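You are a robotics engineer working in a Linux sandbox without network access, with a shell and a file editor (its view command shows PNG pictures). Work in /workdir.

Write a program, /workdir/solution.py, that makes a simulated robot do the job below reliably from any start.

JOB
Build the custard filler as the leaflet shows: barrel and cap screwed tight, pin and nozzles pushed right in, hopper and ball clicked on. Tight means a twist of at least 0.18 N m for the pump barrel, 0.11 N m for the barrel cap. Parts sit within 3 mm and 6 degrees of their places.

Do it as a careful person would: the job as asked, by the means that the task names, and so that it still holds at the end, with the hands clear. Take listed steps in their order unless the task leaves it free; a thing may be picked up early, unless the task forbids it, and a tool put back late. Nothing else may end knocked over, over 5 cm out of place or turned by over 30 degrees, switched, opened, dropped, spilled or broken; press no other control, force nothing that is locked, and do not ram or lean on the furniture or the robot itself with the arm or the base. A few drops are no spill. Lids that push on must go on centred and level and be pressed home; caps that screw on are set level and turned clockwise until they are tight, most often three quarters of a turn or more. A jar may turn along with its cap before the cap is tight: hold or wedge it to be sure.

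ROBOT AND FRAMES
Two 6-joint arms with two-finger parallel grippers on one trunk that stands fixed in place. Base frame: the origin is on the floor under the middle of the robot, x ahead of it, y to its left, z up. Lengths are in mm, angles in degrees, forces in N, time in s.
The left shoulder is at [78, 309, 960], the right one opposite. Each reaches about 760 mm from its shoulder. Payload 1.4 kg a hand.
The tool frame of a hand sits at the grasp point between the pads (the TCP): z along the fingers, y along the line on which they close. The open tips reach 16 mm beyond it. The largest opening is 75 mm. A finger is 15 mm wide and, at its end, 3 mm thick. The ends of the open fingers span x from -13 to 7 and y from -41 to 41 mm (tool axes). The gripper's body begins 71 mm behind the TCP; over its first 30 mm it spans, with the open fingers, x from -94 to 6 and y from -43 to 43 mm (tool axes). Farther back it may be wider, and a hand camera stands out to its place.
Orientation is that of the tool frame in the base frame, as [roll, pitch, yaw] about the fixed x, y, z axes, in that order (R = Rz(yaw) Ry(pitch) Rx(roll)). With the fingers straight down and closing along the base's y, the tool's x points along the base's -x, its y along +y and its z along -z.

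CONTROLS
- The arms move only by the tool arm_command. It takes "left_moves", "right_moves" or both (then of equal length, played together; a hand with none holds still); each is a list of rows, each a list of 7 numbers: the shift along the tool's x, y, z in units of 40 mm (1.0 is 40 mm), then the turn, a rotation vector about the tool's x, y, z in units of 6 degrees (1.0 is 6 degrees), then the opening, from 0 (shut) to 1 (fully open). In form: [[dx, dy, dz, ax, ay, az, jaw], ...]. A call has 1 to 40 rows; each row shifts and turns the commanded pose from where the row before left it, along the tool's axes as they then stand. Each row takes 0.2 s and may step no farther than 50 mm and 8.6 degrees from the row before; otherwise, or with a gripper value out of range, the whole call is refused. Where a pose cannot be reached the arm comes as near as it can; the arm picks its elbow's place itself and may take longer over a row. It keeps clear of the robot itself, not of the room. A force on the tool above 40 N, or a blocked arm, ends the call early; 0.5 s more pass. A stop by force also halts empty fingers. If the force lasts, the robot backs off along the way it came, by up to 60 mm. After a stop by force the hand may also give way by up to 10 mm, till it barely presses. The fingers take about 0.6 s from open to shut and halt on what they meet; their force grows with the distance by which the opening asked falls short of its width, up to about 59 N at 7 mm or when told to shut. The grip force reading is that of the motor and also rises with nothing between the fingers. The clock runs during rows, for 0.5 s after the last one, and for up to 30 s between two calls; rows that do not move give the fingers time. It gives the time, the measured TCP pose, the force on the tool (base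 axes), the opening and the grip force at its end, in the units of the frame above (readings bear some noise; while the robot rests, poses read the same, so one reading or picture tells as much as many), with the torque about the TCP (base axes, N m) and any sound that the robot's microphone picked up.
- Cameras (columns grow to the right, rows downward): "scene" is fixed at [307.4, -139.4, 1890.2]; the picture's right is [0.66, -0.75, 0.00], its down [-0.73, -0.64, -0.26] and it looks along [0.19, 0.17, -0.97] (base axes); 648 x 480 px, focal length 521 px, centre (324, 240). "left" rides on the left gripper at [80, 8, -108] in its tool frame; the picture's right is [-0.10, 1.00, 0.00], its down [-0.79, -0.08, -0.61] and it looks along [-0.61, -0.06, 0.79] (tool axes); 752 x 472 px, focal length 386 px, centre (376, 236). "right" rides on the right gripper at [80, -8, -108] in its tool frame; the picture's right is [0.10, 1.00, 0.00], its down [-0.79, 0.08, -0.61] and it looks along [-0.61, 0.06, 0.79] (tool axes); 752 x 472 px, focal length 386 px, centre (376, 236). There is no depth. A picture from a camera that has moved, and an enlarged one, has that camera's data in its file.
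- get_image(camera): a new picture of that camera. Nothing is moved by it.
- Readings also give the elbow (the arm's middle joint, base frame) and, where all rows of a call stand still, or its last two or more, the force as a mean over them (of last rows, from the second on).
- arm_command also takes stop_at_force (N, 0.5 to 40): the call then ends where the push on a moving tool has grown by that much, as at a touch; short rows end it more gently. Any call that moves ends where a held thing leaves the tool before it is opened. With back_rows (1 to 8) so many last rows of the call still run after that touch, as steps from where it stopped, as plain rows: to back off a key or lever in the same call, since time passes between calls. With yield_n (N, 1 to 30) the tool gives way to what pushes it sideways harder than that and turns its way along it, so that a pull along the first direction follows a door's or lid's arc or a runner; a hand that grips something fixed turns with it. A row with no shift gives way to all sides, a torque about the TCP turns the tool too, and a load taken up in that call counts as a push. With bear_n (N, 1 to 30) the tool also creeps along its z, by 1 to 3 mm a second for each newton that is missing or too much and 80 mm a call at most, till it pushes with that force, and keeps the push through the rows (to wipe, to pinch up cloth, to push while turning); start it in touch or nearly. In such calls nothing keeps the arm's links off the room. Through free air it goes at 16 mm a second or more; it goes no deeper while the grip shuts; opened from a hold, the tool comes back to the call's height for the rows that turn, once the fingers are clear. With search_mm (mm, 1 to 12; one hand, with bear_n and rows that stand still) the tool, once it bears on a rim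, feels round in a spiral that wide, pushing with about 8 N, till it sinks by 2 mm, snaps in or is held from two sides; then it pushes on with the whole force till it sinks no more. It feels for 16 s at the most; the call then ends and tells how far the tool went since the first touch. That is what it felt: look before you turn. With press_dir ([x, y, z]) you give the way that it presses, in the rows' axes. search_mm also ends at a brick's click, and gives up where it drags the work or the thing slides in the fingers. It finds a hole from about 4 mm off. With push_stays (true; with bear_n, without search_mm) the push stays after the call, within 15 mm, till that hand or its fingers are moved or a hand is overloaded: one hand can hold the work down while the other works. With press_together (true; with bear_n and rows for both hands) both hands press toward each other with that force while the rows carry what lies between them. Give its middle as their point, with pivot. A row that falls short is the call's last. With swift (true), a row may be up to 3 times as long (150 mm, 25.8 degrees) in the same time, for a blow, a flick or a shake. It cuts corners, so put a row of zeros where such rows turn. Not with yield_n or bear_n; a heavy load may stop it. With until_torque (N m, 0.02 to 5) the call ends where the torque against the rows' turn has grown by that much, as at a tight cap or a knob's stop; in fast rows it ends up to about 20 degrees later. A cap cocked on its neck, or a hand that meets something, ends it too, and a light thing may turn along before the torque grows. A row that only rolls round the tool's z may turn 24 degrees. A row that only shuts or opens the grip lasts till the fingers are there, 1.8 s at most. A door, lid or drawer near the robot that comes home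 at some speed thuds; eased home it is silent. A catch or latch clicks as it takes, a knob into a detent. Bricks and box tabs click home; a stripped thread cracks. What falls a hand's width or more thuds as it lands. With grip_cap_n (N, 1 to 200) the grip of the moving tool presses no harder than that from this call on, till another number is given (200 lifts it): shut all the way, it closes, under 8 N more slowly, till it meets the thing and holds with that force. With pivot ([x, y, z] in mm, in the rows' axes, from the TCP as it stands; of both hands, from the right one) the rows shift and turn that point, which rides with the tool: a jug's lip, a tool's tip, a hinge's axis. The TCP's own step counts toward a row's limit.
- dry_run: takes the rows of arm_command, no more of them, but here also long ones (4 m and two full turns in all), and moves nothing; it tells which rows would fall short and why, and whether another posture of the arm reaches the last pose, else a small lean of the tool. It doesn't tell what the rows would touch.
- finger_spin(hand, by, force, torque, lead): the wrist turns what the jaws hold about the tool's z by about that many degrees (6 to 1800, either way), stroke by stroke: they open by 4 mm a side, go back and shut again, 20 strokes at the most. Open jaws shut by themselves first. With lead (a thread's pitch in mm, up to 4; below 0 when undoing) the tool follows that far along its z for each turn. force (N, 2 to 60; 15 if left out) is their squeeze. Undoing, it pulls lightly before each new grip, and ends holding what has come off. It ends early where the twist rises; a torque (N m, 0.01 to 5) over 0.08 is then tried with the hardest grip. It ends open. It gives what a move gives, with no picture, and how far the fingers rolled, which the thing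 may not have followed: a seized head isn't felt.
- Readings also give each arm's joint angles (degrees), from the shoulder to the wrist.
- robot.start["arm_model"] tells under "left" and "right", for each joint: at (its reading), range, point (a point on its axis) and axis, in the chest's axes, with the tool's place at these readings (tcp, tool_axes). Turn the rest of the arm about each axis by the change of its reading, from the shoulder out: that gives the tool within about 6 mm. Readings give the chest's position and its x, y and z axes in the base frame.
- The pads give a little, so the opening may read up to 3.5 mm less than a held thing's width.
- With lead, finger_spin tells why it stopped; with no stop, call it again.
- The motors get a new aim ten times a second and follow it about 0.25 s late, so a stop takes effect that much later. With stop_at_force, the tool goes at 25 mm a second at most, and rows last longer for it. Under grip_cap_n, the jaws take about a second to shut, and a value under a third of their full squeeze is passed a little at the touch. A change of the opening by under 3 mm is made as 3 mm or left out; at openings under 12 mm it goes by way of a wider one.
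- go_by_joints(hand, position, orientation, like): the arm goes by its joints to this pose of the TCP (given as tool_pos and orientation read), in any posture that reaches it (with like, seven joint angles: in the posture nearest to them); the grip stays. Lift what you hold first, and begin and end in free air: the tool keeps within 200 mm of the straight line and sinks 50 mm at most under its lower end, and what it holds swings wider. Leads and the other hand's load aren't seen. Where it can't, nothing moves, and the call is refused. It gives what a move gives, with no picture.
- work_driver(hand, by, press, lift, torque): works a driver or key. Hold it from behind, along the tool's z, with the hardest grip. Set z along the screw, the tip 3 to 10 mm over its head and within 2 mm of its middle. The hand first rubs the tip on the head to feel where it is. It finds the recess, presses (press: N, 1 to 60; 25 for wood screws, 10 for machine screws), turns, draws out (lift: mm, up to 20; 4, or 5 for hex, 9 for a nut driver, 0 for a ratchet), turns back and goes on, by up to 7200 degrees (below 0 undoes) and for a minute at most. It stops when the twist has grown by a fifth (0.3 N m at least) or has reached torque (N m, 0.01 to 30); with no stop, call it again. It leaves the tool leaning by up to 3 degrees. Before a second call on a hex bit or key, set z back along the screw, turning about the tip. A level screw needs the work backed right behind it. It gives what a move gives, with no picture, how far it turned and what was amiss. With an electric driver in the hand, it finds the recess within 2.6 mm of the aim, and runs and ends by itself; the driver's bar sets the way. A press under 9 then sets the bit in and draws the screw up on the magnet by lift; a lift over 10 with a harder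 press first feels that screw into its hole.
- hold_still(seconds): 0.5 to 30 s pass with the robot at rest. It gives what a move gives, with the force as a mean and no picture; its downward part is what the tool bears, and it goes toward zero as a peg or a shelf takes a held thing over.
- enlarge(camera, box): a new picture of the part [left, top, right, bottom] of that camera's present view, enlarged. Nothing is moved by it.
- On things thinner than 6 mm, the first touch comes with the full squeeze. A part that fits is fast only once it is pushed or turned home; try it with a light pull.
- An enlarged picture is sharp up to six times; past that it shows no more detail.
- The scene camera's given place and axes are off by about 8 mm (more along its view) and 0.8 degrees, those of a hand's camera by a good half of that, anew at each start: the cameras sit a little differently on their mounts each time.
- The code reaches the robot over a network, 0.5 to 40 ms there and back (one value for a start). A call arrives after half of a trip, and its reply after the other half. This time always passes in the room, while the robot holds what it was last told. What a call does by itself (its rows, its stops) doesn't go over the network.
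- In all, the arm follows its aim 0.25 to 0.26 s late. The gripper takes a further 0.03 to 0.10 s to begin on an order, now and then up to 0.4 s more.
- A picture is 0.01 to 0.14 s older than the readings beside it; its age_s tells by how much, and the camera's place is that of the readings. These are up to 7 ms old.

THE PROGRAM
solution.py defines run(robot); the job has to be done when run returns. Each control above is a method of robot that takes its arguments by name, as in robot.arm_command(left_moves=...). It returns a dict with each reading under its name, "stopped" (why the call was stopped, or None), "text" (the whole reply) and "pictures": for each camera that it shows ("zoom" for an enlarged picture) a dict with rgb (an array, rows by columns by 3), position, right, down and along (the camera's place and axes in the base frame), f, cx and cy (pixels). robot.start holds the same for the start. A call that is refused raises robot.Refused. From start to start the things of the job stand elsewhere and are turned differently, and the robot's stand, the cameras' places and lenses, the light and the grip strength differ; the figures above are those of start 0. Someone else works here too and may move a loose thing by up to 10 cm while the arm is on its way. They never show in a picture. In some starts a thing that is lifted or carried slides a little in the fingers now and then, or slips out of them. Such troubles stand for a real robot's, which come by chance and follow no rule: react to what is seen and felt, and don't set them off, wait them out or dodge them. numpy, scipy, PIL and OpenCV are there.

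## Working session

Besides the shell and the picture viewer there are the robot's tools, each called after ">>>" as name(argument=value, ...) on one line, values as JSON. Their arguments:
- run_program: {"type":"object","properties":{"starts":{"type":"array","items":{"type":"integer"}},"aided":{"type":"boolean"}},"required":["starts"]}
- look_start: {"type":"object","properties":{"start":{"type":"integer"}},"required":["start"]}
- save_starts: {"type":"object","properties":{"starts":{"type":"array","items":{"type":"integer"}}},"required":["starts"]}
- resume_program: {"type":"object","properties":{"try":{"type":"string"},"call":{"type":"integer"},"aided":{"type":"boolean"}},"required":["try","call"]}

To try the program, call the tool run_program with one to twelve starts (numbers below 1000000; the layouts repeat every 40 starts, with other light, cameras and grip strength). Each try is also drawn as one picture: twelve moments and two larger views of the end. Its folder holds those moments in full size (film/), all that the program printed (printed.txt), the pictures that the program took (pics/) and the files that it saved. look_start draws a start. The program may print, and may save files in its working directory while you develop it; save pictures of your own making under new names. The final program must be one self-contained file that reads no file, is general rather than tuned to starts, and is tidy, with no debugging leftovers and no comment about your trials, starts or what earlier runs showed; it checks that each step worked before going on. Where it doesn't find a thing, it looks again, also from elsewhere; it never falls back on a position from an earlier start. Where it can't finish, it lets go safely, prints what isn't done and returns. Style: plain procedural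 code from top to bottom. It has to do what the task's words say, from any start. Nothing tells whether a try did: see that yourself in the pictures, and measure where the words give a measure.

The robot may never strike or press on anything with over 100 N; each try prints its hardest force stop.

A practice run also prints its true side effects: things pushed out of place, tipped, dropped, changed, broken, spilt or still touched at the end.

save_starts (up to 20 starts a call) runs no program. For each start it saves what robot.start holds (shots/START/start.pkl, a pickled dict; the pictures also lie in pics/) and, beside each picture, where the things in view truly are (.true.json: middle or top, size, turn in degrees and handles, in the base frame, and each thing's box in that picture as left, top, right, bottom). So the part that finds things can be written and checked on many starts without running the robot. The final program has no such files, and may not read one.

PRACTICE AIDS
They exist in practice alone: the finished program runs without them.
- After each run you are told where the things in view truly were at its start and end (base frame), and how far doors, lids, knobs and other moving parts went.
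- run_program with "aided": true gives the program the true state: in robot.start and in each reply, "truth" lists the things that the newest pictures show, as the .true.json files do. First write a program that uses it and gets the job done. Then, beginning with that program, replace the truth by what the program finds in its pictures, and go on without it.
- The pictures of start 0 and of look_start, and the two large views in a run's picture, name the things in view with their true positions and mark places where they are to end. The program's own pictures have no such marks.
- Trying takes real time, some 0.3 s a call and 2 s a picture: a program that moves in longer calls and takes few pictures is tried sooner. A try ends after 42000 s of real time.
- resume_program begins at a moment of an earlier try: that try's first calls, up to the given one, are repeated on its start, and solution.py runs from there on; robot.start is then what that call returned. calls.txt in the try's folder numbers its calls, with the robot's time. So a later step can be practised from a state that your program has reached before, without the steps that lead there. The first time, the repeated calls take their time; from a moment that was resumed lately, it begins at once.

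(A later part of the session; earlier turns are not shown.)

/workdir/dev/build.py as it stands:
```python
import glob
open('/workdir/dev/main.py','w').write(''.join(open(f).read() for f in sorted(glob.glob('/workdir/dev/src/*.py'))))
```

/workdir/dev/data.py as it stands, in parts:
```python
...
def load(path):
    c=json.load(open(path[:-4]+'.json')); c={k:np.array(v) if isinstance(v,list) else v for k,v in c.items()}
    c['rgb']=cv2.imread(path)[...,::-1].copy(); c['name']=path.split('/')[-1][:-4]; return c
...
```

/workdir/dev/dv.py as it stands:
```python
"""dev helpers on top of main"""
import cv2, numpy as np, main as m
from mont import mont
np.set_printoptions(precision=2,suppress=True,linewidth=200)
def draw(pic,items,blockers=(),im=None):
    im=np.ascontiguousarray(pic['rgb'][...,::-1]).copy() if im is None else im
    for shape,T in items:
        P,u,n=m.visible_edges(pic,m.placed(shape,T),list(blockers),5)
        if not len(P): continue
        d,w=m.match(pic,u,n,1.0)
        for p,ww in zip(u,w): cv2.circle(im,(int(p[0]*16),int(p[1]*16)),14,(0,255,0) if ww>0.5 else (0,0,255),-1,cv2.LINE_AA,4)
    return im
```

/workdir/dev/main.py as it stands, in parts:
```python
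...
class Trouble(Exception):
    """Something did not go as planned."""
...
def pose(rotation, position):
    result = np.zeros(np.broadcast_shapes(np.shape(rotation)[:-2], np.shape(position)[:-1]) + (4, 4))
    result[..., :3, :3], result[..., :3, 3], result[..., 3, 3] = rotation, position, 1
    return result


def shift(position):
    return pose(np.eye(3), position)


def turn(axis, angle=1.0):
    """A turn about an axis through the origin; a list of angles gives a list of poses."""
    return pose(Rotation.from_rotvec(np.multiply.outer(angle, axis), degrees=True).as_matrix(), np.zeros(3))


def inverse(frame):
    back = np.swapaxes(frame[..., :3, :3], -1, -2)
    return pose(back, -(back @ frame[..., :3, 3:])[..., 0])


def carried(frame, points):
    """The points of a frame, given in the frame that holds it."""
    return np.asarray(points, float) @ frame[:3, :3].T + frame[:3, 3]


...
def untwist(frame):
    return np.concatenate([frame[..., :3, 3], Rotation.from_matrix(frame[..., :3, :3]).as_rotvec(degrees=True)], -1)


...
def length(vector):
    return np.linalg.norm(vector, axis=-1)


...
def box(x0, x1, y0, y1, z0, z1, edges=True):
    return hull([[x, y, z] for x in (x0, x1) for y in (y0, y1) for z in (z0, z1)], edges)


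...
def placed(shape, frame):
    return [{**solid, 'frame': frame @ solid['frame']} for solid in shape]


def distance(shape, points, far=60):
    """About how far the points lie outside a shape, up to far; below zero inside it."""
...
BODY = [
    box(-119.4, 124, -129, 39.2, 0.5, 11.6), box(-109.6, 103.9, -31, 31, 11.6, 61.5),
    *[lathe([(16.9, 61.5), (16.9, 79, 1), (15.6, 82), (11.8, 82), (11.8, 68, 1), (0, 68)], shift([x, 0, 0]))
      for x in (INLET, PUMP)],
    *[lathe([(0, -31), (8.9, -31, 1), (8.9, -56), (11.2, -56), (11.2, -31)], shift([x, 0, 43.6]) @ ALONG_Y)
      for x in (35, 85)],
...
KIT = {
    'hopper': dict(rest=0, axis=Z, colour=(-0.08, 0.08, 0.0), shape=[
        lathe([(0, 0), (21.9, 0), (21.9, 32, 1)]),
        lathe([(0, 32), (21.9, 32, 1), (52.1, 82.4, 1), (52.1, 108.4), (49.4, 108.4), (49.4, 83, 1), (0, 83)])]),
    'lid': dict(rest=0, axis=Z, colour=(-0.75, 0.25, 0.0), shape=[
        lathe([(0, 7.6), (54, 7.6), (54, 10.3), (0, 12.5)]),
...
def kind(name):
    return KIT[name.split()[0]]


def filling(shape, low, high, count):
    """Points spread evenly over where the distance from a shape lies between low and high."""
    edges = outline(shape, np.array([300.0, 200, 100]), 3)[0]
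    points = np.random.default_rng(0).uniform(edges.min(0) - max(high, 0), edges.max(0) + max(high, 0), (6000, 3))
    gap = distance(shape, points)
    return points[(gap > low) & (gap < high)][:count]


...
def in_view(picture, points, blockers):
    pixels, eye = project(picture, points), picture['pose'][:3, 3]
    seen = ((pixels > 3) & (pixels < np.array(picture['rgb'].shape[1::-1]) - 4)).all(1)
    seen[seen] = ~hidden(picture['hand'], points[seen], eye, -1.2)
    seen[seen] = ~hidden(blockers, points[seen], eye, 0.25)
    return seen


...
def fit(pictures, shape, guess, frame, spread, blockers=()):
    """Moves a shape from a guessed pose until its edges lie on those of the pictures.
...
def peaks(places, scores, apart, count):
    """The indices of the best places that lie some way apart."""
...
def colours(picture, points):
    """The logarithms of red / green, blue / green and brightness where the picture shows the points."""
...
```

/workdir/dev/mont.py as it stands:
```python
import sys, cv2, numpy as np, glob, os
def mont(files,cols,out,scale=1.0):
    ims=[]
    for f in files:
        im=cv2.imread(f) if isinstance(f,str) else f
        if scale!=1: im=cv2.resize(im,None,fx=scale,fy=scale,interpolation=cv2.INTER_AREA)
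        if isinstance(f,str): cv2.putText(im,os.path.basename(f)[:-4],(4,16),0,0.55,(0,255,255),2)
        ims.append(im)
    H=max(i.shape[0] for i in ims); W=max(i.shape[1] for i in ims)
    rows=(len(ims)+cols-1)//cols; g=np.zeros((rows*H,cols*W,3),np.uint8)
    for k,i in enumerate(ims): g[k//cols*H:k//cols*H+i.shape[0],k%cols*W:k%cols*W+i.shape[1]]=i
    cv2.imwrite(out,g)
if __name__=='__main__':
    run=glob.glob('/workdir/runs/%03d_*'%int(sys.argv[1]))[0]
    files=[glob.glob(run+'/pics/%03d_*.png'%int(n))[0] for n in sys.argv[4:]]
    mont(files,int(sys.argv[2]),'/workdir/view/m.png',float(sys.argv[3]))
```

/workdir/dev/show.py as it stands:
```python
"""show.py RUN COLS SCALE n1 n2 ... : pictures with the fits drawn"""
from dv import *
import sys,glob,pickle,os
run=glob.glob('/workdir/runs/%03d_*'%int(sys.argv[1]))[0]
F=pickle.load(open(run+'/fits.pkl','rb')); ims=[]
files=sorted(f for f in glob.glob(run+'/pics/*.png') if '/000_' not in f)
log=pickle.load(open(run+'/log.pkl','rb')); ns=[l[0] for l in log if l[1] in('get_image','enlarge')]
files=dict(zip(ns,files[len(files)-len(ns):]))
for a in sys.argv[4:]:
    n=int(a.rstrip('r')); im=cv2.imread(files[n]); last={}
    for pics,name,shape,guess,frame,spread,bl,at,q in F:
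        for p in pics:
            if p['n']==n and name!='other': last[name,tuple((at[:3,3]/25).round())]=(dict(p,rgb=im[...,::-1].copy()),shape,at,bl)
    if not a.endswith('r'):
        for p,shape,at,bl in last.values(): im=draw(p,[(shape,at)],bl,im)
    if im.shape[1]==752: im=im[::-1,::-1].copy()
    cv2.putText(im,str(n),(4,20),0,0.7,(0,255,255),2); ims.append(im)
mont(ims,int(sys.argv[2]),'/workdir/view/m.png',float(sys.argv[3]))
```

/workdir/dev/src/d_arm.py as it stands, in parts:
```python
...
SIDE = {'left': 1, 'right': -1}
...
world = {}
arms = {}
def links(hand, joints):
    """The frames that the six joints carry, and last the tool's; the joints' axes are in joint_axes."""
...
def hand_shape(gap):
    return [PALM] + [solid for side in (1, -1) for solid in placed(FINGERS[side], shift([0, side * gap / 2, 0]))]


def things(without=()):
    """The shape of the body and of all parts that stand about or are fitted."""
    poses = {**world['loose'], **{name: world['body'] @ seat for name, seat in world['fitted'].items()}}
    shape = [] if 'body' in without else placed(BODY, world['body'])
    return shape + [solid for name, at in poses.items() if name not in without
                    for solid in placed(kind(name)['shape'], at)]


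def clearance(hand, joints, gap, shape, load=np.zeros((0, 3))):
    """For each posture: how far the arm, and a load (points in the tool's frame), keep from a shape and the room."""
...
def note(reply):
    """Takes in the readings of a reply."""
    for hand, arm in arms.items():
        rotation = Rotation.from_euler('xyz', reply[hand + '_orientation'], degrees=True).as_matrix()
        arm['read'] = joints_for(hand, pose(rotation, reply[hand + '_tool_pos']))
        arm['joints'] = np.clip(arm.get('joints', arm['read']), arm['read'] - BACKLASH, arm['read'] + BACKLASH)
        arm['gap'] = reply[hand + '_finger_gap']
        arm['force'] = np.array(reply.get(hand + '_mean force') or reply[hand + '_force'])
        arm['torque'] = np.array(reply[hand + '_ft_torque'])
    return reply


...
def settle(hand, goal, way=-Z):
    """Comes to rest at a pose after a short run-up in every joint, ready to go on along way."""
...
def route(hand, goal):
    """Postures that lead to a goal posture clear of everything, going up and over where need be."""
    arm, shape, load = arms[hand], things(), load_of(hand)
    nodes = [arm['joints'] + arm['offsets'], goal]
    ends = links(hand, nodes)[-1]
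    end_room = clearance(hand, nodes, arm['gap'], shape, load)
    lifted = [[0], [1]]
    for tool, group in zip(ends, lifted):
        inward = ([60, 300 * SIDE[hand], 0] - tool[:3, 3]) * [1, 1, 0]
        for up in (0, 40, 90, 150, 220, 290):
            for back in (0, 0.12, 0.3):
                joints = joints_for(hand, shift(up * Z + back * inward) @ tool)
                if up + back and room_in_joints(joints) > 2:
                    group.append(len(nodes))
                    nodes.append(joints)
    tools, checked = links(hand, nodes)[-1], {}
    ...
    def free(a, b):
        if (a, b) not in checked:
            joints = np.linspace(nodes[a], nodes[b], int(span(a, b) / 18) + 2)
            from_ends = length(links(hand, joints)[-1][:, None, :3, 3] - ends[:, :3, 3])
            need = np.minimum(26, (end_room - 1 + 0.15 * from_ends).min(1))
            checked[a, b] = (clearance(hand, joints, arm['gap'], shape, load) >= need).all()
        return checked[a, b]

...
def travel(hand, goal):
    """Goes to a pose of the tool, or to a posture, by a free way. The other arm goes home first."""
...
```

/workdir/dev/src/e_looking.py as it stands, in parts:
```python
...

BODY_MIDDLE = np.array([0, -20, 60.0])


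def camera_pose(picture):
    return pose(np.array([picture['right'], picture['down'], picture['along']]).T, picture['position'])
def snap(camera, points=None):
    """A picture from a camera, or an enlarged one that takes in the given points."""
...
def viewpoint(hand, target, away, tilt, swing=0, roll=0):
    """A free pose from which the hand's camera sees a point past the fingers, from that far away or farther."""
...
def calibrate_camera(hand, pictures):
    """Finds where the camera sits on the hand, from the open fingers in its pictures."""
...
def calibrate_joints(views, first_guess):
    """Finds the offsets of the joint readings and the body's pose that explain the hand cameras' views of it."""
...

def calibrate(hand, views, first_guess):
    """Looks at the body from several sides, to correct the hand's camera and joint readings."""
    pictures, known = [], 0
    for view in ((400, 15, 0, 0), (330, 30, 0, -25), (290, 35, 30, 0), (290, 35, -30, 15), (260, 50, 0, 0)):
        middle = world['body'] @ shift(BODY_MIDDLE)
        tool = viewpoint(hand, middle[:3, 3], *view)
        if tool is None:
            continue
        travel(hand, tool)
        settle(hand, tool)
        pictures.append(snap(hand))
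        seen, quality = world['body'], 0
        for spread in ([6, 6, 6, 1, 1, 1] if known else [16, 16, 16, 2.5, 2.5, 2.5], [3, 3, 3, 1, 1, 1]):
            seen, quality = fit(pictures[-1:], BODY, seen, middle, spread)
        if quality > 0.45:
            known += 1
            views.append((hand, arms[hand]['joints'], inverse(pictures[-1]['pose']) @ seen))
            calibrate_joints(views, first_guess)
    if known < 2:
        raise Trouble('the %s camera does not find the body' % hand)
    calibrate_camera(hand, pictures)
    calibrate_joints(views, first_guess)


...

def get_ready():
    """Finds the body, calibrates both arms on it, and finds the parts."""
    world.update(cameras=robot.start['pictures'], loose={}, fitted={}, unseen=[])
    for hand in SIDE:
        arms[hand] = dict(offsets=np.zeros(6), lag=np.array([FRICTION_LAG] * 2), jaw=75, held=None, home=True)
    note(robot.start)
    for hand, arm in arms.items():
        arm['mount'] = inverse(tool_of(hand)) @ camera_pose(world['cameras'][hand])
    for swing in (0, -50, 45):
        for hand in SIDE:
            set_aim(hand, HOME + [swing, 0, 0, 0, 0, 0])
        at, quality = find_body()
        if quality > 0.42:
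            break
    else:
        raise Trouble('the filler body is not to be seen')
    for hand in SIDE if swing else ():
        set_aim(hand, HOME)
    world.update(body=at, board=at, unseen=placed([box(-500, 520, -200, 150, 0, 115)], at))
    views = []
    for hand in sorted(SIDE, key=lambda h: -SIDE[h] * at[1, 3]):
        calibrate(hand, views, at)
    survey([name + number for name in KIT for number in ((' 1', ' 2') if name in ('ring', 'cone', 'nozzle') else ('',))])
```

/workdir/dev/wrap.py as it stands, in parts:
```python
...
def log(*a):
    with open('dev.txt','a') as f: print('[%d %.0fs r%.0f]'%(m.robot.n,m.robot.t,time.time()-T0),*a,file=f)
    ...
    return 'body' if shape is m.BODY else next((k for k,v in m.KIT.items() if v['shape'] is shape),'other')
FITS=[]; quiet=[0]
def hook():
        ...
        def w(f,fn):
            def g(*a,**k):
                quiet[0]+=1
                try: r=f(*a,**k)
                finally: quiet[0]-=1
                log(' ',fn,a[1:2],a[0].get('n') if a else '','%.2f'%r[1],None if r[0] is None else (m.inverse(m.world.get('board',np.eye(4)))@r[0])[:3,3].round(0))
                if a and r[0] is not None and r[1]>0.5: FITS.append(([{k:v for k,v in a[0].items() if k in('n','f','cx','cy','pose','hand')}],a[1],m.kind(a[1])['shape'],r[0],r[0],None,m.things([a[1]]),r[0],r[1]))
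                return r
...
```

```bash
cd /workdir; cat runs/008*/dev.txt | cut -c1-200
```

```text
[4 2s r12]   find_body ()  0.67 [557.  34. 755.]
[8 13s r16]   fit body [8] q 0.60 d [-11.9   6.1  -3.6   1.6   0.8  -0.2]
[8 13s r16]   fit body [8] q 0.60 d [-0.  -0.1  0.1 -0.  -0.  -0. ]
[12 17s r21]   fit body [12] q 0.61 d [ 2.6 -0.1 -2.1 -0.6 -0.1 -0. ]
[12 17s r21]   fit body [12] q 0.61 d [ 0.   0.  -0.  -0.1  0.  -0. ]
[16 21s r25]   fit body [16] q 0.63 d [-0.7 -1.7  1.  -0.   0.1 -0.2]
[16 21s r25]   fit body [16] q 0.62 d [-0.1  1.6 -0.5 -0.5  0.1  0.6]
[20 27s r31]   fit body [20] q 0.61 d [ 4.3  0.5 -3.3 -0.7 -0.1 -0.4]
[20 27s r31]   fit body [20] q 0.62 d [-0.  -0.  -0.   0.  -0.1 -0. ]
[20 27s r31]   fit other [8, 12, 16, 20] q 0.78 d [ 1.1 -2.1  0.3  0.1  0.3 -0.3]
[25 39s r41]   fit body [25] q 0.64 d [-20.2   2.8  16.3   1.8   2.6  -0.5]
[25 39s r41]   fit body [25] q 0.64 d [-0.   0.1 -0.1  0.   0.   0.1]
[29 44s r45]   fit body [29] q 0.67 d [-0.4 -2.9  0.7  0.2 -0.1 -0.3]
[29 44s r45]   fit body [29] q 0.68 d [-0.  0. -0. -0.  0.  0.]
[33 48s r50]   fit body [33] q 0.65 d [ 0.1 -2.8 -0.7 -0.5 -0.2  0.3]
[33 48s r50]   fit body [33] q 0.65 d [ 0.2 -0.1  0.1 -0.1 -0.1 -0.1]
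[37 54s r55]   fit body [37] q 0.65 d [ 2.9 -1.6  0.6 -0.8 -0.3 -0.2]
[37 54s r55]   fit body [37] q 0.64 d [ 0.1 -1.1  0.3  0.3 -0.1 -0.5]
[37 54s r56]   fit other [25, 29, 33, 37] q 0.78 d [-1.7  3.2 -0.6 -0.1 -0.1  0.1]
[43 66s r67]   search ('hopper',) 40 0.28 [-292.  -22.    2.]
[43 66s r67]   search ('hopper',) 43 0.30 [220. -46.  -3.]
[43 66s r67]   search ('lid',) 40 0.82 [-241.   66.   -3.]
[43 66s r67]   search ('lid',) 43 0.69 [-227.   62.   -1.]
[43 66s r68]   search ('tray',) 40 0.34 [-424.    5.   -1.]
[43 66s r69]   search ('tray',) 43 0.82 [229.  86.  -1.]
[43 66s r70]   search ('handle',) 40 0.41 [-201.   37.   17.]
[43 66s r71]   search ('handle',) 43 0.69 [290. 101.  16.]
[43 66s r71]   search ('cap',) 40 0.90 [-311.  -46.   -1.]
[43 66s r71]   search ('cap',) 43 0.34 [185.   3.   1.]
[43 66s r72]   search ('ball',) 40 0.25 [-344.  181.    3.]
[43 66s r72]   search ('ball',) 43 0.85 [344.   4.  -1.]
[43 66s r72]   search ('ring 1',) 40 1.00 [-326. -135.    5.]
[43 66s r72]   search ('ring 1',) 43 0.24 [280.   3.   7.]
[43 66s r72]   search ('ring 2',) 40 1.00 [-326. -135.    5.]
[43 66s r72]   search ('ring 2',) 43 0.24 [280.   3.   7.]
[43 66s r72]   search ('collar',) 40 0.25 [ 52. 107.   0.]
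[43 66s r72]   search ('collar',) 43 0.87 [269.   2.  -0.]
[43 66s r73]   search ('cone 1',) 40 0.97 [-251. -136.    0.]
[43 66s r73]   search ('cone 1',) 43 0.20 [269.  86.  -2.]
[43 66s r73]   search ('cone 2',) 40 0.94 [-191. -137.   -0.]
[43 66s r73]   search ('cone 2',) 43 0.20 [269.  86.  -2.]
[43 66s r74]   search ('pin',) 40 0.38 [-325. -183.   20.]
[43 66s r75]   search ('pin',) 43 0.69 [ 354. -106.   20.]
[43 66s r76]   search ('nozzle 1',) 40 0.52 [-221.  -50.   21.]
[43 66s r77]   search ('nozzle 1',) 43 0.76 [279. -79.  19.]
[43 66s r78]   search ('nozzle 2',) 40 0.52 [-221.  -50.   21.]
[43 66s r79]   search ('nozzle 2',) 43 0.70 [209. -80.  20.]
[43 66s r79]   search ('piston',) 40 0.90 [-221.  -46.   -0.]
[43 66s r79]   search ('piston',) 43 0.63 [192.  16.   1.]
[43 66s r79]   search ('spring',) 40 0.40 [-398.  -52.    1.]
[43 66s r79]   search ('spring',) 43 0.73 [198.   3.  -0.]
[43 66s r80]   search ('barrel',) 40 0.61 [-401.  -44.   -1.]
[43 66s r80]   search ('barrel',) 43 0.32 [101.   1.   1.]
[55 96s r102]   search ('hopper',) 40 0.30 [-293.  -20.    1.]
[55 96s r102]   search ('hopper',) 43 0.32 [221. -46.  -2.]
[55 96s r102]   search ('hopper',) 46 0.67 [-384.   55.    4.]
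[55 96s r103]   search ('hopper',) 48 0.35 [-254.  -21.    3.]
[55 96s r103]   search ('hopper',) 50 0.33 [ 220. -182.    1.]
[55 96s r103]   search ('hopper',) 53 0.29 [273. -95.  -2.]
[55 96s r103]   search ('hopper',) 55 0.70 [-309.   33.    4.]
[55 96s r103] STATE ready
[55 96s r103] left [-0.03  1.4  -1.06  0.1  -1.69 -0.62] [  78.76    7.67 -109.43] [[0.26 0.68 0.48 0.6  0.33 0.49]
 [0.27 0.86 0.8  0.54 0.4  0.45]]
[55 96s r103] right [-1.72  0.65 -0.04  2.12  0.46 -1.73] [  81.27   -5.87 -105.85] [[0.36 0.74 0.48 0.6  0.5  0.46]
 [0.27 0.73 0.8  0.49 0.4  0.45]]
[55 96s r103] [513.72  28.61 850.71]
```

```bash
cd /workdir/dev; python3 show.py 8 3 0.85 8 16 20 25 33 37 40 43 46
```

```text
(no output)
```

View /workdir/view/m.png

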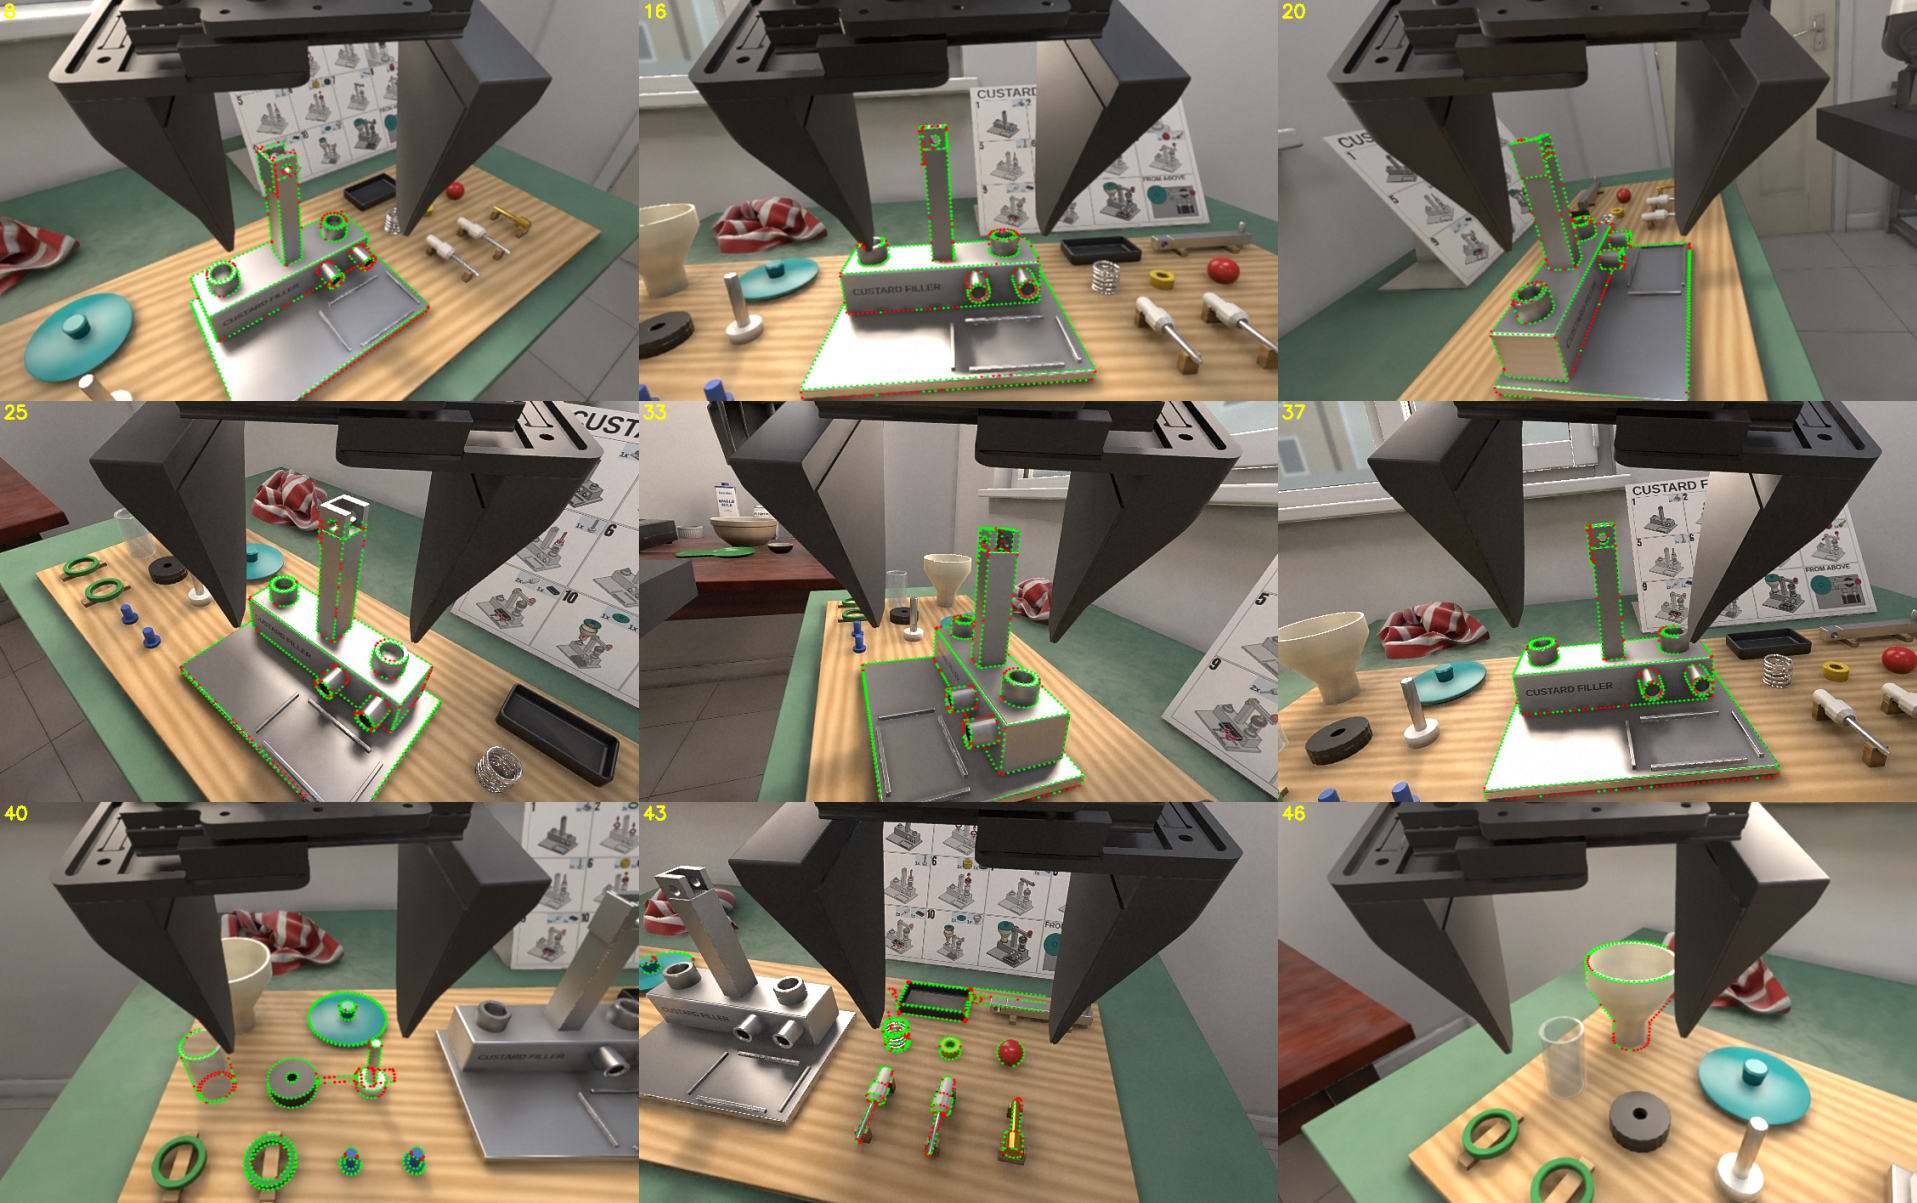

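```bash
cd /workdir/dev/src; python3 - <<'E'
s=open('e_looking.py').read()
i=s.index('def calibrate(hand, views')
s=s[:i]+'''def nearer_hand(point):
    return min(SIDE, key=lambda hand: length(point[:2] - [60, 300 * SIDE[hand]]))


def calibrate(hand, views, first_guess):
    """Looks at the body and the board from several sides, to correct the hand's camera and joint readings."""
    pictures, known = [], 0
    for x, *view in ((0, 400, 15), (0, 270, 45, 0, -20), (0, 290, 35, 30), (0, 290, 35, -30, 15), (-220, 380, 10),
                     (-370, 340, 20, 15), (-340, 340, 20, -20), (220, 380, 10), (370, 340, 20, -15), (340, 340, 20, 20)):
        target = carried(world['body'], BODY_MIDDLE if x == 0 else [x, 10, 20])
        tool = viewpoint(hand, target, *view) if x == 0 or nearer_hand(target) == hand else None
        if tool is None:
            continue
        travel(hand, tool)
        settle(hand, tool)
        pictures.append(dict(snap(hand), joints=arms[hand]['joints']))
        if in_view(pictures[-1], carried(world['body'], BODY_INSIDE), []).mean() < 0.4:
            continue
        seen, middle = world['body'], world['body'] @ shift(BODY_MIDDLE)
        for spread in ([6, 6, 6, 1, 1, 1] if known else [16, 16, 16, 2.5, 2.5, 2.5], [3, 3, 3, 0.7, 0.7, 0.7]):
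            seen, quality = fit(pictures[-1:], BODY, seen, middle, spread)
        if quality > 0.45:
            known += 1
            views.append((hand, arms[hand]['joints'], inverse(pictures[-1]['pose']) @ seen))
            calibrate_joints(views, first_guess)
    if known < 2:
        raise Trouble('the %s camera does not find the body' % hand)
    calibrate_camera(hand, pictures)
    calibrate_joints(views, first_guess)
    return pictures


def likeness(picture, part):
    """A copy of the picture whose colours tell how much each pixel has the colour of a part."""
    wood = carried(world['board'], np.mgrid[-440:450:12, -170:120:12, 0:1].reshape(3, -1).T)
    wood = wood[in_view(picture, wood, things())]
    if len(wood) < 10:
        return None
    colour = np.median(colours(picture, wood), 0) + part['colour']
    tolerance = 0.3 * np.abs(part['colour']) + [0.07, 0.05, 0.45]
    return dict(picture, colours=np.exp(-0.5 * (((picture['colours'] - colour) / tolerance) ** 2).sum(2)))


def search(pictures, name, around=None):
    """Seeks a part on the board (within 130 mm of a point, if one is given), by its colour and then its edges.

    Gives its pose and how well that fits, or None and 0.
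    """
    part, others = kind(name), things([name])
    round_part = part['axis'] is Z
    facings = pose(world['board'][:3, :3], np.zeros(3)) @ turn(Z, np.arange(0, 360, 360 if round_part else 12))
    middle = part['middle'] * (Z if round_part else 1)
    places = carried(world['board'], np.mgrid[-520:540:4, -240:180:4, 0:1].reshape(3, -1).T + Z * (part['rest'] + middle[2]))
    places = places if around is None else places[length(places - around) < 130]
    places = places[distance(others, places) > 8]
    views = [(picture, like) for picture in pictures for like in [likeness(picture, part)] if like]

    def contrast(like, facing, at):
        return sum(sign * colours(like, at[..., None, :] + carried(facing, part[key] - middle)).mean(-1)
                   for sign, key in ((1, 'inside'), (-1, 'around')))

    scores, counts = np.zeros((len(facings), len(places))), np.full(len(places), 0.3)
    for picture, like in views:
        seen = in_view(picture, places, others)
        counts += seen
        seen &= colours(dict(like, colours=cv2.dilate(like['colours'], np.ones((45, 45)))), places) > 0.4
        scores[:, seen] += [contrast(like, facing, places[seen]) for facing in facings]
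    best = None, 0
    for k in peaks(places, scores.max(0) / counts, 20, 6):
        for facing in facings[list({scores[:, k].argmax(), scores[:, k].argmax() - len(facings) // 2})]:
            at, worths = shift(places[k]) @ facing @ shift(-middle), []
            if distance(others, carried(at, part['inside'])).min() < -1:
                continue
            shares = [in_view(picture, carried(at, part['skin']), others).mean() for picture, _ in views]
            order = np.argsort([length(picture['pose'][:3, 3] - places[k]) for picture, _ in views])
            for picture, like in [views[i] for i in order if shares[i] > max(0.6, max(shares) - 0.15)][:3]:
                wide = 3 if worths else 4 + 0.15 * length(part['skin'] - middle).max()
                spread = [wide, wide, 1.5, 0, 0, 0 if round_part else wide / 2]
                at, quality = fit([picture], part['shape'], at, at @ shift(middle), spread, others)
                worths.append(quality + 0.5 * contrast(like, pose(at[:3, :3], np.zeros(3)), carried(at, middle)))
            best = max(best, (at, (sum(worths) + 0.1) / (len(worths) + 0.25)), key=lambda result: result[1])
    return best


def survey(names, pictures=()):
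    """Seeks parts all over the board, from more and more places, and gives those that it has not found."""
    pictures, missing = list(pictures), list(names)
    for name in names:
        world['loose'].pop(name, None)
    world['unseen'] = placed([LOOSE_PARTS], world['board'])
    for spots, view in (((), ()), ((-380, -170, 170, 380), (380, 12, 0)), ((400, 200, 0, -200, -400), (300, 25, 25)),
                        ((-400, -200, 0, 200, 400), (300, 25, -25))):
        for x in spots:
            target = carried(world['board'], [x, -10, 10])
            tool = viewpoint(nearer_hand(target), target, *view)
            if tool is not None:
                travel(nearer_hand(target), tool)
                pictures.append(snap(nearer_hand(target)))
        for name in list(missing) if pictures else ():
            at, worth = search(pictures, name)
            if worth > 0.55:
                world['loose'][name] = at
                missing.remove(name)
        if not missing:
            break
    world['unseen'] = []
    return missing


'''+s[s.index('def get_ready'):]
s=s.replace('''    world.update(body=at, board=at, unseen=placed([box(-500, 520, -200, 150, 0, 115)], at))
    views = []
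    for hand in sorted(SIDE, key=lambda h: -SIDE[h] * at[1, 3]):
        calibrate(hand, views, at)
    survey([name + number for name in KIT for number in ((' 1', ' 2') if name in ('ring', 'cone', 'nozzle') else ('',))])
''','''    world.update(body=at, board=at, unseen=placed([LOOSE_PARTS], at))
    views = []
    pictures = {hand: calibrate(hand, views, at) for hand in SIDE}
    for hand, arm in arms.items():
        for picture in pictures[hand]:
            tool = links(hand, picture['joints'] + arm['offsets'])[-1]
            picture.update(pose=tool @ arm['mount'], hand=placed(hand_shape(75), tool))
    pairs = ('ring', 'cone', 'nozzle')
    survey([name + number for name in KIT for number in ((' 1', ' 2') if name in pairs else ('',))],
           pictures['left'] + pictures['right'])
''')
s=s.replace("BODY_MIDDLE = np.array([0, -20, 60.0])\n","BODY_MIDDLE = np.array([0, -20, 60.0])\nBODY_INSIDE = filling(BODY, -99, 0, 100)\nLOOSE_PARTS = box(-500, 520, -200, 150, 0, 115)\n")
open('e_looking.py','w').write(s)
s=open('d_arm.py').read()
s=s.replace('''            from_ends = length(links(hand, joints)[-1][:, None, :3, 3] - ends[:, :3, 3])
            need = np.minimum(26, (end_room - 1 + 0.15 * from_ends).min(1))
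            checked[a, b] = (clearance(hand, joints, arm['gap'], shape, load) >= need).all()
''','''            points = links(hand, joints)[-1][:, :3, 3]
            offsets = points[:, None] - ends[:, :3, 3]
            floor = np.minimum(cruise, (ends[:, 2, 3] - 15 + 0.6 * length(offsets[..., :2])).min(1))
            need = np.minimum(26, (end_room - 1 + 0.15 * length(offsets)).min(1))
            checked[a, b] = all(points[:, 2] >= floor) and all(clearance(hand, joints, arm['gap'], shape, load) >= need)
''')
s=s.replace('''    lifted = [[0], [1]]
''','''    cruise = world['board'][2, 3] + 125 + length(load).max(initial=20).clip(None, 70)  # over the tallest loose part
    lifted = [[0], [1]]
''')
open('d_arm.py','w').write(s)
s=open('../wrap.py').read()
i=s.index("                log(' ',fn"); j=s.index("                return r\n            return g")
s=s[:i]+'''                log(' ',fn,a[1:2],'%.2f'%r[1],None if r[0] is None else pretty(m.inverse(m.world.get('board',np.eye(4)))@r[0]))
                if a and r[0] is not None and r[1]>0.5: FITS.append(([{k:v for k,v in p.items() if k in('n','f','cx','cy','pose','hand')} for p in a[0]],a[1],m.kind(a[1])['shape'],r[0],r[0],None,m.things([a[1]]),r[0],r[1]))
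'''+s[j:]
s=s.replace("FITS=[];","def pretty(T): return m.untwist(T).round(1)\nFITS=[];")
open('../wrap.py','w').write(s)
E
cd ..; python3 build.py
```

```text
(no output)
```

>>> run_program(starts=[0,4])

```text
start 0: the program ran to its end; ended at 86 s after 61 calls; force stops 0; side effects: none; picture: runs/009_start0/film.png
truly, at the start (base frame, mm): filler body middle [510.0, 40.0, 855.0], turned -91.0 degrees; valve cone middle [428.0, 288.0, 764.0], turned -91.0 degrees; seal ring middle [429.0, 448.0, 763.0], turned -91.0 degrees; valve cone middle [427.0, 228.0, 764.0], turned -91.0 degrees; seal ring middle [428.0, 363.0, 763.0], turned -91.0 degrees; return spring middle [558.0, -153.0, 767.0], turned -91.0 degrees; piston middle [517.0, 258.0, 788.0], turned -91.0 degrees; dose collar middle [558.0, -223.0, 759.0], turned -91.0 degrees; pump handle middle [642.0, -334.0, 776.0], turned -91.0 degrees; pivot pin middle [460.0, -307.0, 772.0], turned -91.0 degrees; drip catcher middle [643.0, -184.0, 761.0], turned -91.0 degrees; filling nozzle middle [458.0, -162.0, 772.0], turned -91.0 degrees; filling nozzle middle [458.0, -232.0, 772.0], turned -91.0 degrees; hopper top middle [628.0, 276.0, 767.0], turned -91.0 degrees; pump barrel middle [519.0, 438.0, 789.0], turned -91.0 degrees; barrel cap middle [518.0, 348.0, 761.0], turned -91.0 degrees
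truly, at the end (base frame, mm): filler body middle [510.0, 40.0, 855.0], turned -91.0 degrees; valve cone middle [428.0, 288.0, 764.0], turned -91.0 degrees; seal ring middle [429.0, 448.0, 763.0], turned -91.0 degrees; valve cone middle [427.0, 228.0, 764.0], turned -91.0 degrees; seal ring middle [428.0, 363.0, 763.0], turned -91.0 degrees; return spring middle [558.0, -153.0, 767.0], turned -91.0 degrees; piston middle [517.0, 258.0, 788.0], turned -91.0 degrees; dose collar middle [558.0, -223.0, 759.0], turned -91.0 degrees; pump handle middle [642.0, -334.0, 776.0], turned -91.0 degrees; pivot pin middle [460.0, -307.0, 772.0], turned -91.0 degrees; drip catcher middle [643.0, -184.0, 761.0], turned -91.0 degrees; filling nozzle middle [458.0, -162.0, 772.0], turned -91.0 degrees; filling nozzle middle [458.0, -232.0, 772.0], turned -91.0 degrees; hopper top middle [628.0, 276.0, 767.0], turned -91.0 degrees; pump barrel middle [519.0, 438.0, 789.0], turned -91.0 degrees; barrel cap middle [518.0, 348.0, 761.0], turned -91.0 degrees

start 4: the program ran to its end; ended at 162 s after 73 calls; force stops 0; side effects: none; picture: runs/009_start4/film.png
truly, at the start (base frame, mm): filler body middle [392.0, -331.0, 855.0], turned -137.0 degrees; valve cone middle [513.0, -99.0, 764.0], turned -137.0 degrees; seal ring middle [629.0, 11.0, 763.0], turned -137.0 degrees; valve cone middle [470.0, -141.0, 764.0], turned -137.0 degrees; seal ring middle [568.0, -48.0, 763.0], turned -137.0 degrees; return spring middle [287.0, -500.0, 767.0], turned -137.0 degrees; piston middle [553.0, -185.0, 788.0], turned -137.0 degrees; dose collar middle [236.0, -548.0, 759.0], turned -137.0 degrees; pump handle middle [214.0, -686.0, 776.0], turned -137.0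 degrees; pivot pin middle [107.0, -536.0, 772.0], turned -137.0 degrees; drip catcher middle [323.0, -582.0, 761.0], turned -137.0 degrees; filling nozzle middle [211.0, -434.0, 772.0], turned -137.0 degrees; filling nozzle middle [160.0, -483.0, 772.0], turned -137.0 degrees; hopper top middle [643.0, -252.0, 767.0], turned -137.0 degrees; pump barrel middle [684.0, -62.0, 789.0], turned -137.0 degrees; barrel cap middle [619.0, -124.0, 761.0], turned -137.0 degrees
truly, at the end (base frame, mm): filler body middle [392.0, -331.0, 855.0], turned -137.0 degrees; valve cone middle [513.0, -99.0, 764.0], turned -137.0 degrees; seal ring middle [629.0, 11.0, 763.0], turned -137.0 degrees; valve cone middle [470.0, -141.0, 764.0], turned -137.0 degrees; seal ring middle [568.0, -48.0, 763.0], turned -137.0 degrees; return spring middle [287.0, -500.0, 767.0], turned -137.0 degrees; piston middle [553.0, -185.0, 788.0], turned -137.0 degrees; dose collar middle [236.0, -548.0, 759.0], turned -137.0 degrees; pump handle middle [214.0, -686.0, 776.0], turned -137.0 degrees; pivot pin middle [107.0, -536.0, 772.0], turned -137.0 degrees; drip catcher middle [323.0, -582.0, 761.0], turned -137.0 degrees; filling nozzle middle [211.0, -434.0, 772.0], turned -137.0 degrees; filling nozzle middle [160.0, -483.0, 772.0], turned -137.0 degrees; hopper top middle [643.0, -252.0, 767.0], turned -137.0 degrees; pump barrel middle [684.0, -62.0, 789.0], turned -137.0 degrees; barrel cap middle [619.0, -124.0, 761.0], turned -137.0 degrees
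```

```bash
cd /workdir; ls runs; for r in runs/009* runs/010*; do awk '!(/fit body/ && $1==p){print} {p=$1}' $r/dev.txt | cut -c1-160; done
```

```text
001_start0
003_start0
004_start0
005_start0
006_start0
007_start0
008_start0
009_start0
009_start4
[4 2s r12]   find_body () 0.67 [556.6  34.4 755.   -0.   -0.  -90.5]
[8 13s r17]   fit body [8] q 0.61 d [-10.9   6.5  -6.1   1.5   0.8  -0.2]
[12 18s r22]   fit body [12] q 0.59 d [-0.1  1.8 -1.3  0.2 -0.3  0. ]
[16 23s r27]   fit body [16] q 0.63 d [-1.5 -1.5  2.9 -0.1  0.  -0.4]
[20 30s r33]   fit body [20] q 0.60 d [ 5.1  1.  -1.4 -0.9 -0.3 -0.6]
[24 36s r39]   fit body [24] q 0.55 d [-0.9 -4.4 -3.2 -0.5 -0.2 -0.5]
[32 44s r47]   fit body [32] q 0.61 d [ 0.1 -3.3 -2.9 -0.3 -0.   0.6]
[32 44s r47]   fit other [8, 12, 16, 20, 24, 28, 32] q 0.79 d [ 0.8 -2.1  0.3  0.1  0.3 -0.3]
[37 54s r56]   fit body [37] q 0.65 d [-17.4   9.9  12.5   1.8   2.4  -0.9]
[41 60s r62]   fit body [41] q 0.64 d [-0.5 -3.9  1.9  0.2  0.1 -0. ]
[45 65s r66]   fit body [45] q 0.66 d [-1.6 -2.9  0.6 -0.6 -0.2  0.1]
[49 71s r72]   fit body [49] q 0.65 d [ 4.  -0.2  0.6 -0.5 -0.1 -0.2]
[53 76s r77]   fit body [53] q 0.63 d [ 1.   0.7 -4.6  0.6  0.1  0.2]
[61 86s r86]   fit body [61] q 0.65 d [ 1.2 -1.6 -3.9  0.  -0.1  0.1]
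[61 86s r87]   fit other [37, 41, 45, 49, 53, 57, 61] q 0.80 d [-1.7  3.2 -0.6 -0.1 -0.1  0.1]
[61 86s r89]   search ('hopper',) 0.80 [-385.1   69.1    1.7    0.     0.     0. ]
[61 86s r90]   search ('lid',) 0.79 [-236.6   70.2   -2.     0.     0.     0. ]
[61 86s r98]   search ('tray',) 0.79 [226.5  88.6  -1.7   0.    0.    0.5]
[61 86s r108]   search ('handle',) 0.74 [315.1  93.   16.9   0.    0.    0.4]
[61 86s r109]   search ('cap',) 0.87 [-308.3  -42.6   -0.9    0.     0.     0. ]
[61 86s r110]   search ('ball',) 0.81 [343.    5.6  -1.6   0.    0.    0. ]
[61 86s r110]   search ('ring 1',) 0.81 [-318.9 -130.5    8.7    0.     0.     0. ]
[61 86s r111]   search ('ring 2',) 0.73 [-325.4 -128.8    4.7    0.     0.     0. ]
[61 86s r112]   search ('collar',) 0.84 [267.1   4.   -0.2   0.    0.    0. ]
[61 86s r113]   search ('cone 1',) 0.88 [-183.5 -130.6    1.4    0.     0.     0. ]
[61 86s r113]   search ('cone 2',) 0.85 [-184.1 -130.5    0.9    0.     0.     0. ]
[61 86s r115]   search ('pin',) 0.68 [ 355.2 -104.8   20.4    0.     0.    -0.6]
[61 86s r124]   search ('nozzle 1',) 0.77 [277.2 -78.2  19.8   0.    0.    1.3]
[61 86s r133]   search ('nozzle 2',) 0.75 [206.9 -78.5  19.3   0.    0.    0.4]
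[61 86s r134]   search ('piston',) 0.83 [-217.8  -42.7   -0.4    0.     0.     0. ]
[61 86s r135]   search ('spring',) 0.69 [195.3   7.4  -3.8   0.    0.    0. ]
[61 86s r136]   search ('barrel',) 0.67 [-400.8  -39.7   -4.2    0.     0.     0. ]
[61 86s r136] STATE ready
[61 86s r136] left [-0.23  0.41 -0.63  0.84 -1.86 -0.19] [  78.74    7.88 -109.4 ] [[0.31 0.55 0.58 0.6  0.34 0.47]
 [0.27 1.06 0.8  0.6  0.4  0.45]]
[61 86s r136] right [-1.04  0.25  0.02  2.6   0.5  -1.25] [  81.22   -5.91 -105.82] [[0.25 0.43 0.87 0.6  0.3  0.38]
 [0.27 1.07 0.8  0.59 0.4  0.45]]
[61 86s r136] [508.47  31.94 852.08]
[4 2s r11]   find_body () 0.69 [ 432.5 -379.1  765.8   -0.    -0.  -136.2]
[8 14s r18]   fit body [8] q 0.67 d [ -1.4 -24.2 -12.3   0.1  -1.7  -1.3]
[12 20s r23]   fit body [12] q 0.63 d [-0.9  2.4  6.9  0.4 -0.9  0.3]
[12 20s r23]   fit other [8, 12] q 0.79 d [ 0.7  0.5 -7.6 -0.1  0.2  0.2]
[17 30s r32]   fit body [17] q 0.65 d [-12.4  -2.9  12.3   0.    3.2   0.4]
[21 37s r38]   fit body [21] q 0.66 d [ 7.9 -5.1 -0.5 -0.4 -0.1  0.5]
[25 45s r45]   fit body [25] q 0.68 d [ 0.4  4.1  1.6  0.4  0.4 -0.3]
[41 66s r65]   fit body [41] q 0.65 d [ 1.3  1.   1.1 -0.1  0.2  0.1]
[49 76s r74]   fit body [49] q 0.62 d [ 1.5  0.8  0.5  0.3 -0.1  0.1]
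[49 76s r75]   fit other [17, 21, 25, 29, 33, 37, 41, 45, 49] q 0.80 d [ 2.6 -4.   2.2 -0.4  0.   0.5]
[49 76s r77]   search ('hopper',) 0.79 [-387.4   65.6    2.     0.     0.    -0. ]
[49 76s r78]   search ('lid',) 0.81 [-236.7   69.5    4.9    0.     0.    -0. ]
[49 76s r84]   search ('tray',) 0.80 [224.9  88.5   1.8   0.    0.   -0. ]
[49 76s r91]   search ('handle',) 0.54 [-153.4 -232.3   15.5    0.     0.     1.6]
[49 76s r92]   search ('cap',) 0.86 [-307.8  -40.6    3.1    0.     0.    -0. ]
[49 76s r93]   search ('ball',) 0.83 [341.9   7.2  -1.1   0.    0.   -0. ]
[49 76s r93]   search ('ring 1',) 0.93 [-323.5 -131.2    9.5    0.     0.    -0. ]
[49 76s r94]   search ('ring 2',) 0.89 [-407.2 -131.4    5.9    0.     0.    -0. ]
[49 76s r94]   search ('collar',) 0.86 [265.9   6.3  -1.1   0.    0.   -0. ]
[49 76s r95]   search ('cone 1',) 0.92 [-247.6 -131.     1.     0.     0.    -0. ]
[49 76s r96]   search ('cone 2',) 0.89 [-187.4 -130.6    0.7    0.     0.    -0. ]
[49 76s r97]   search ('pin',) 0.71 [ 352.1 -104.3   19.     0.     0.     0.1]
[49 76s r103]   search ('nozzle 1',) 0.76 [276.2 -76.4  19.5   0.    0.    0.6]
[49 76s r110]   search ('nozzle 2',) 0.59 [205.9 -77.7  19.    0.    0.    0.1]
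[49 76s r111]   search ('piston',) 0.81 [-215.6  -39.5    0.7    0.     0.    -0. ]
[49 76s r111]   search ('spring',) 0.77 [192.9  12.5  -3.7   0.    0.   -0. ]
[49 76s r113]   search ('barrel',) 0.70 [-402.   -38.6   -0.1    0.     0.    -0. ]
[55 116s r152]   search ('handle',) 0.46 [-124.5 -231.3   16.3    0.     0.     2. ]
[63 137s r179]   search ('handle',) 0.43 [ 429.8  141.9   14.6   -0.    -0.  -179.7]
[73 162s r212]   search ('handle',) 0.43 [ 429.8  141.9   14.6   -0.    -0.  -179.7]
[73 162s r212] STATE ready
[73 162s r212] left [ 1.6   0.98 -0.29 -0.21  2.06 -0.44] [  74.96    6.05 -101.51] [[0.23 0.7  0.57 0.6  0.49 0.4 ]
 [0.27 0.92 0.8  0.41 0.4  0.45]]
[73 162s r212] right [-0.63 -0.56  1.15  1.62  1.97  0.5 ] [  78.24  -10.58 -112.45] [[0.6  0.45 0.31 0.6  0.62 0.71]
 [0.27 0.45 0.8  0.31 0.4  0.45]]
[73 162s r212] [ 382.33 -340.    850.67]awk: fatal: cannot open file `runs/010*/dev.txt' for reading: No such file or directory
```

```bash
cd /workdir/dev; sed -i "s#run=glob.glob('/workdir/runs/%03d_\*'%int(sys.argv\[1\]))\[0\]#run=rundir(sys.argv[1])#" show.py; cat >> dv.py <<'E'
import glob, pickle
def rundir(a):
    a=str(a).split('.'); return glob.glob('/workdir/runs/%03d_start%s'%(int(a[0]),a[1] if len(a)>1 else '*'))[0]
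def runpics(a):
    run=rundir(a); files=sorted(f for f in glob.glob(run+'/pics/*.png') if '/000_' not in f)
    log=pickle.load(open(run+'/log.pkl','rb')); ns=[l[0] for l in log if l[1] in('get_image','enlarge')]
    return dict(zip(ns,files[len(files)-len(ns):]))
def full(p,files): return dict(p,rgb=cv2.imread(files[p['n']])[...,::-1].copy())
E
python3 show.py 9.4 4 0.62 8 12 17 21 25 29 33 37 41 45 49 55
```

```text
(no output)
```

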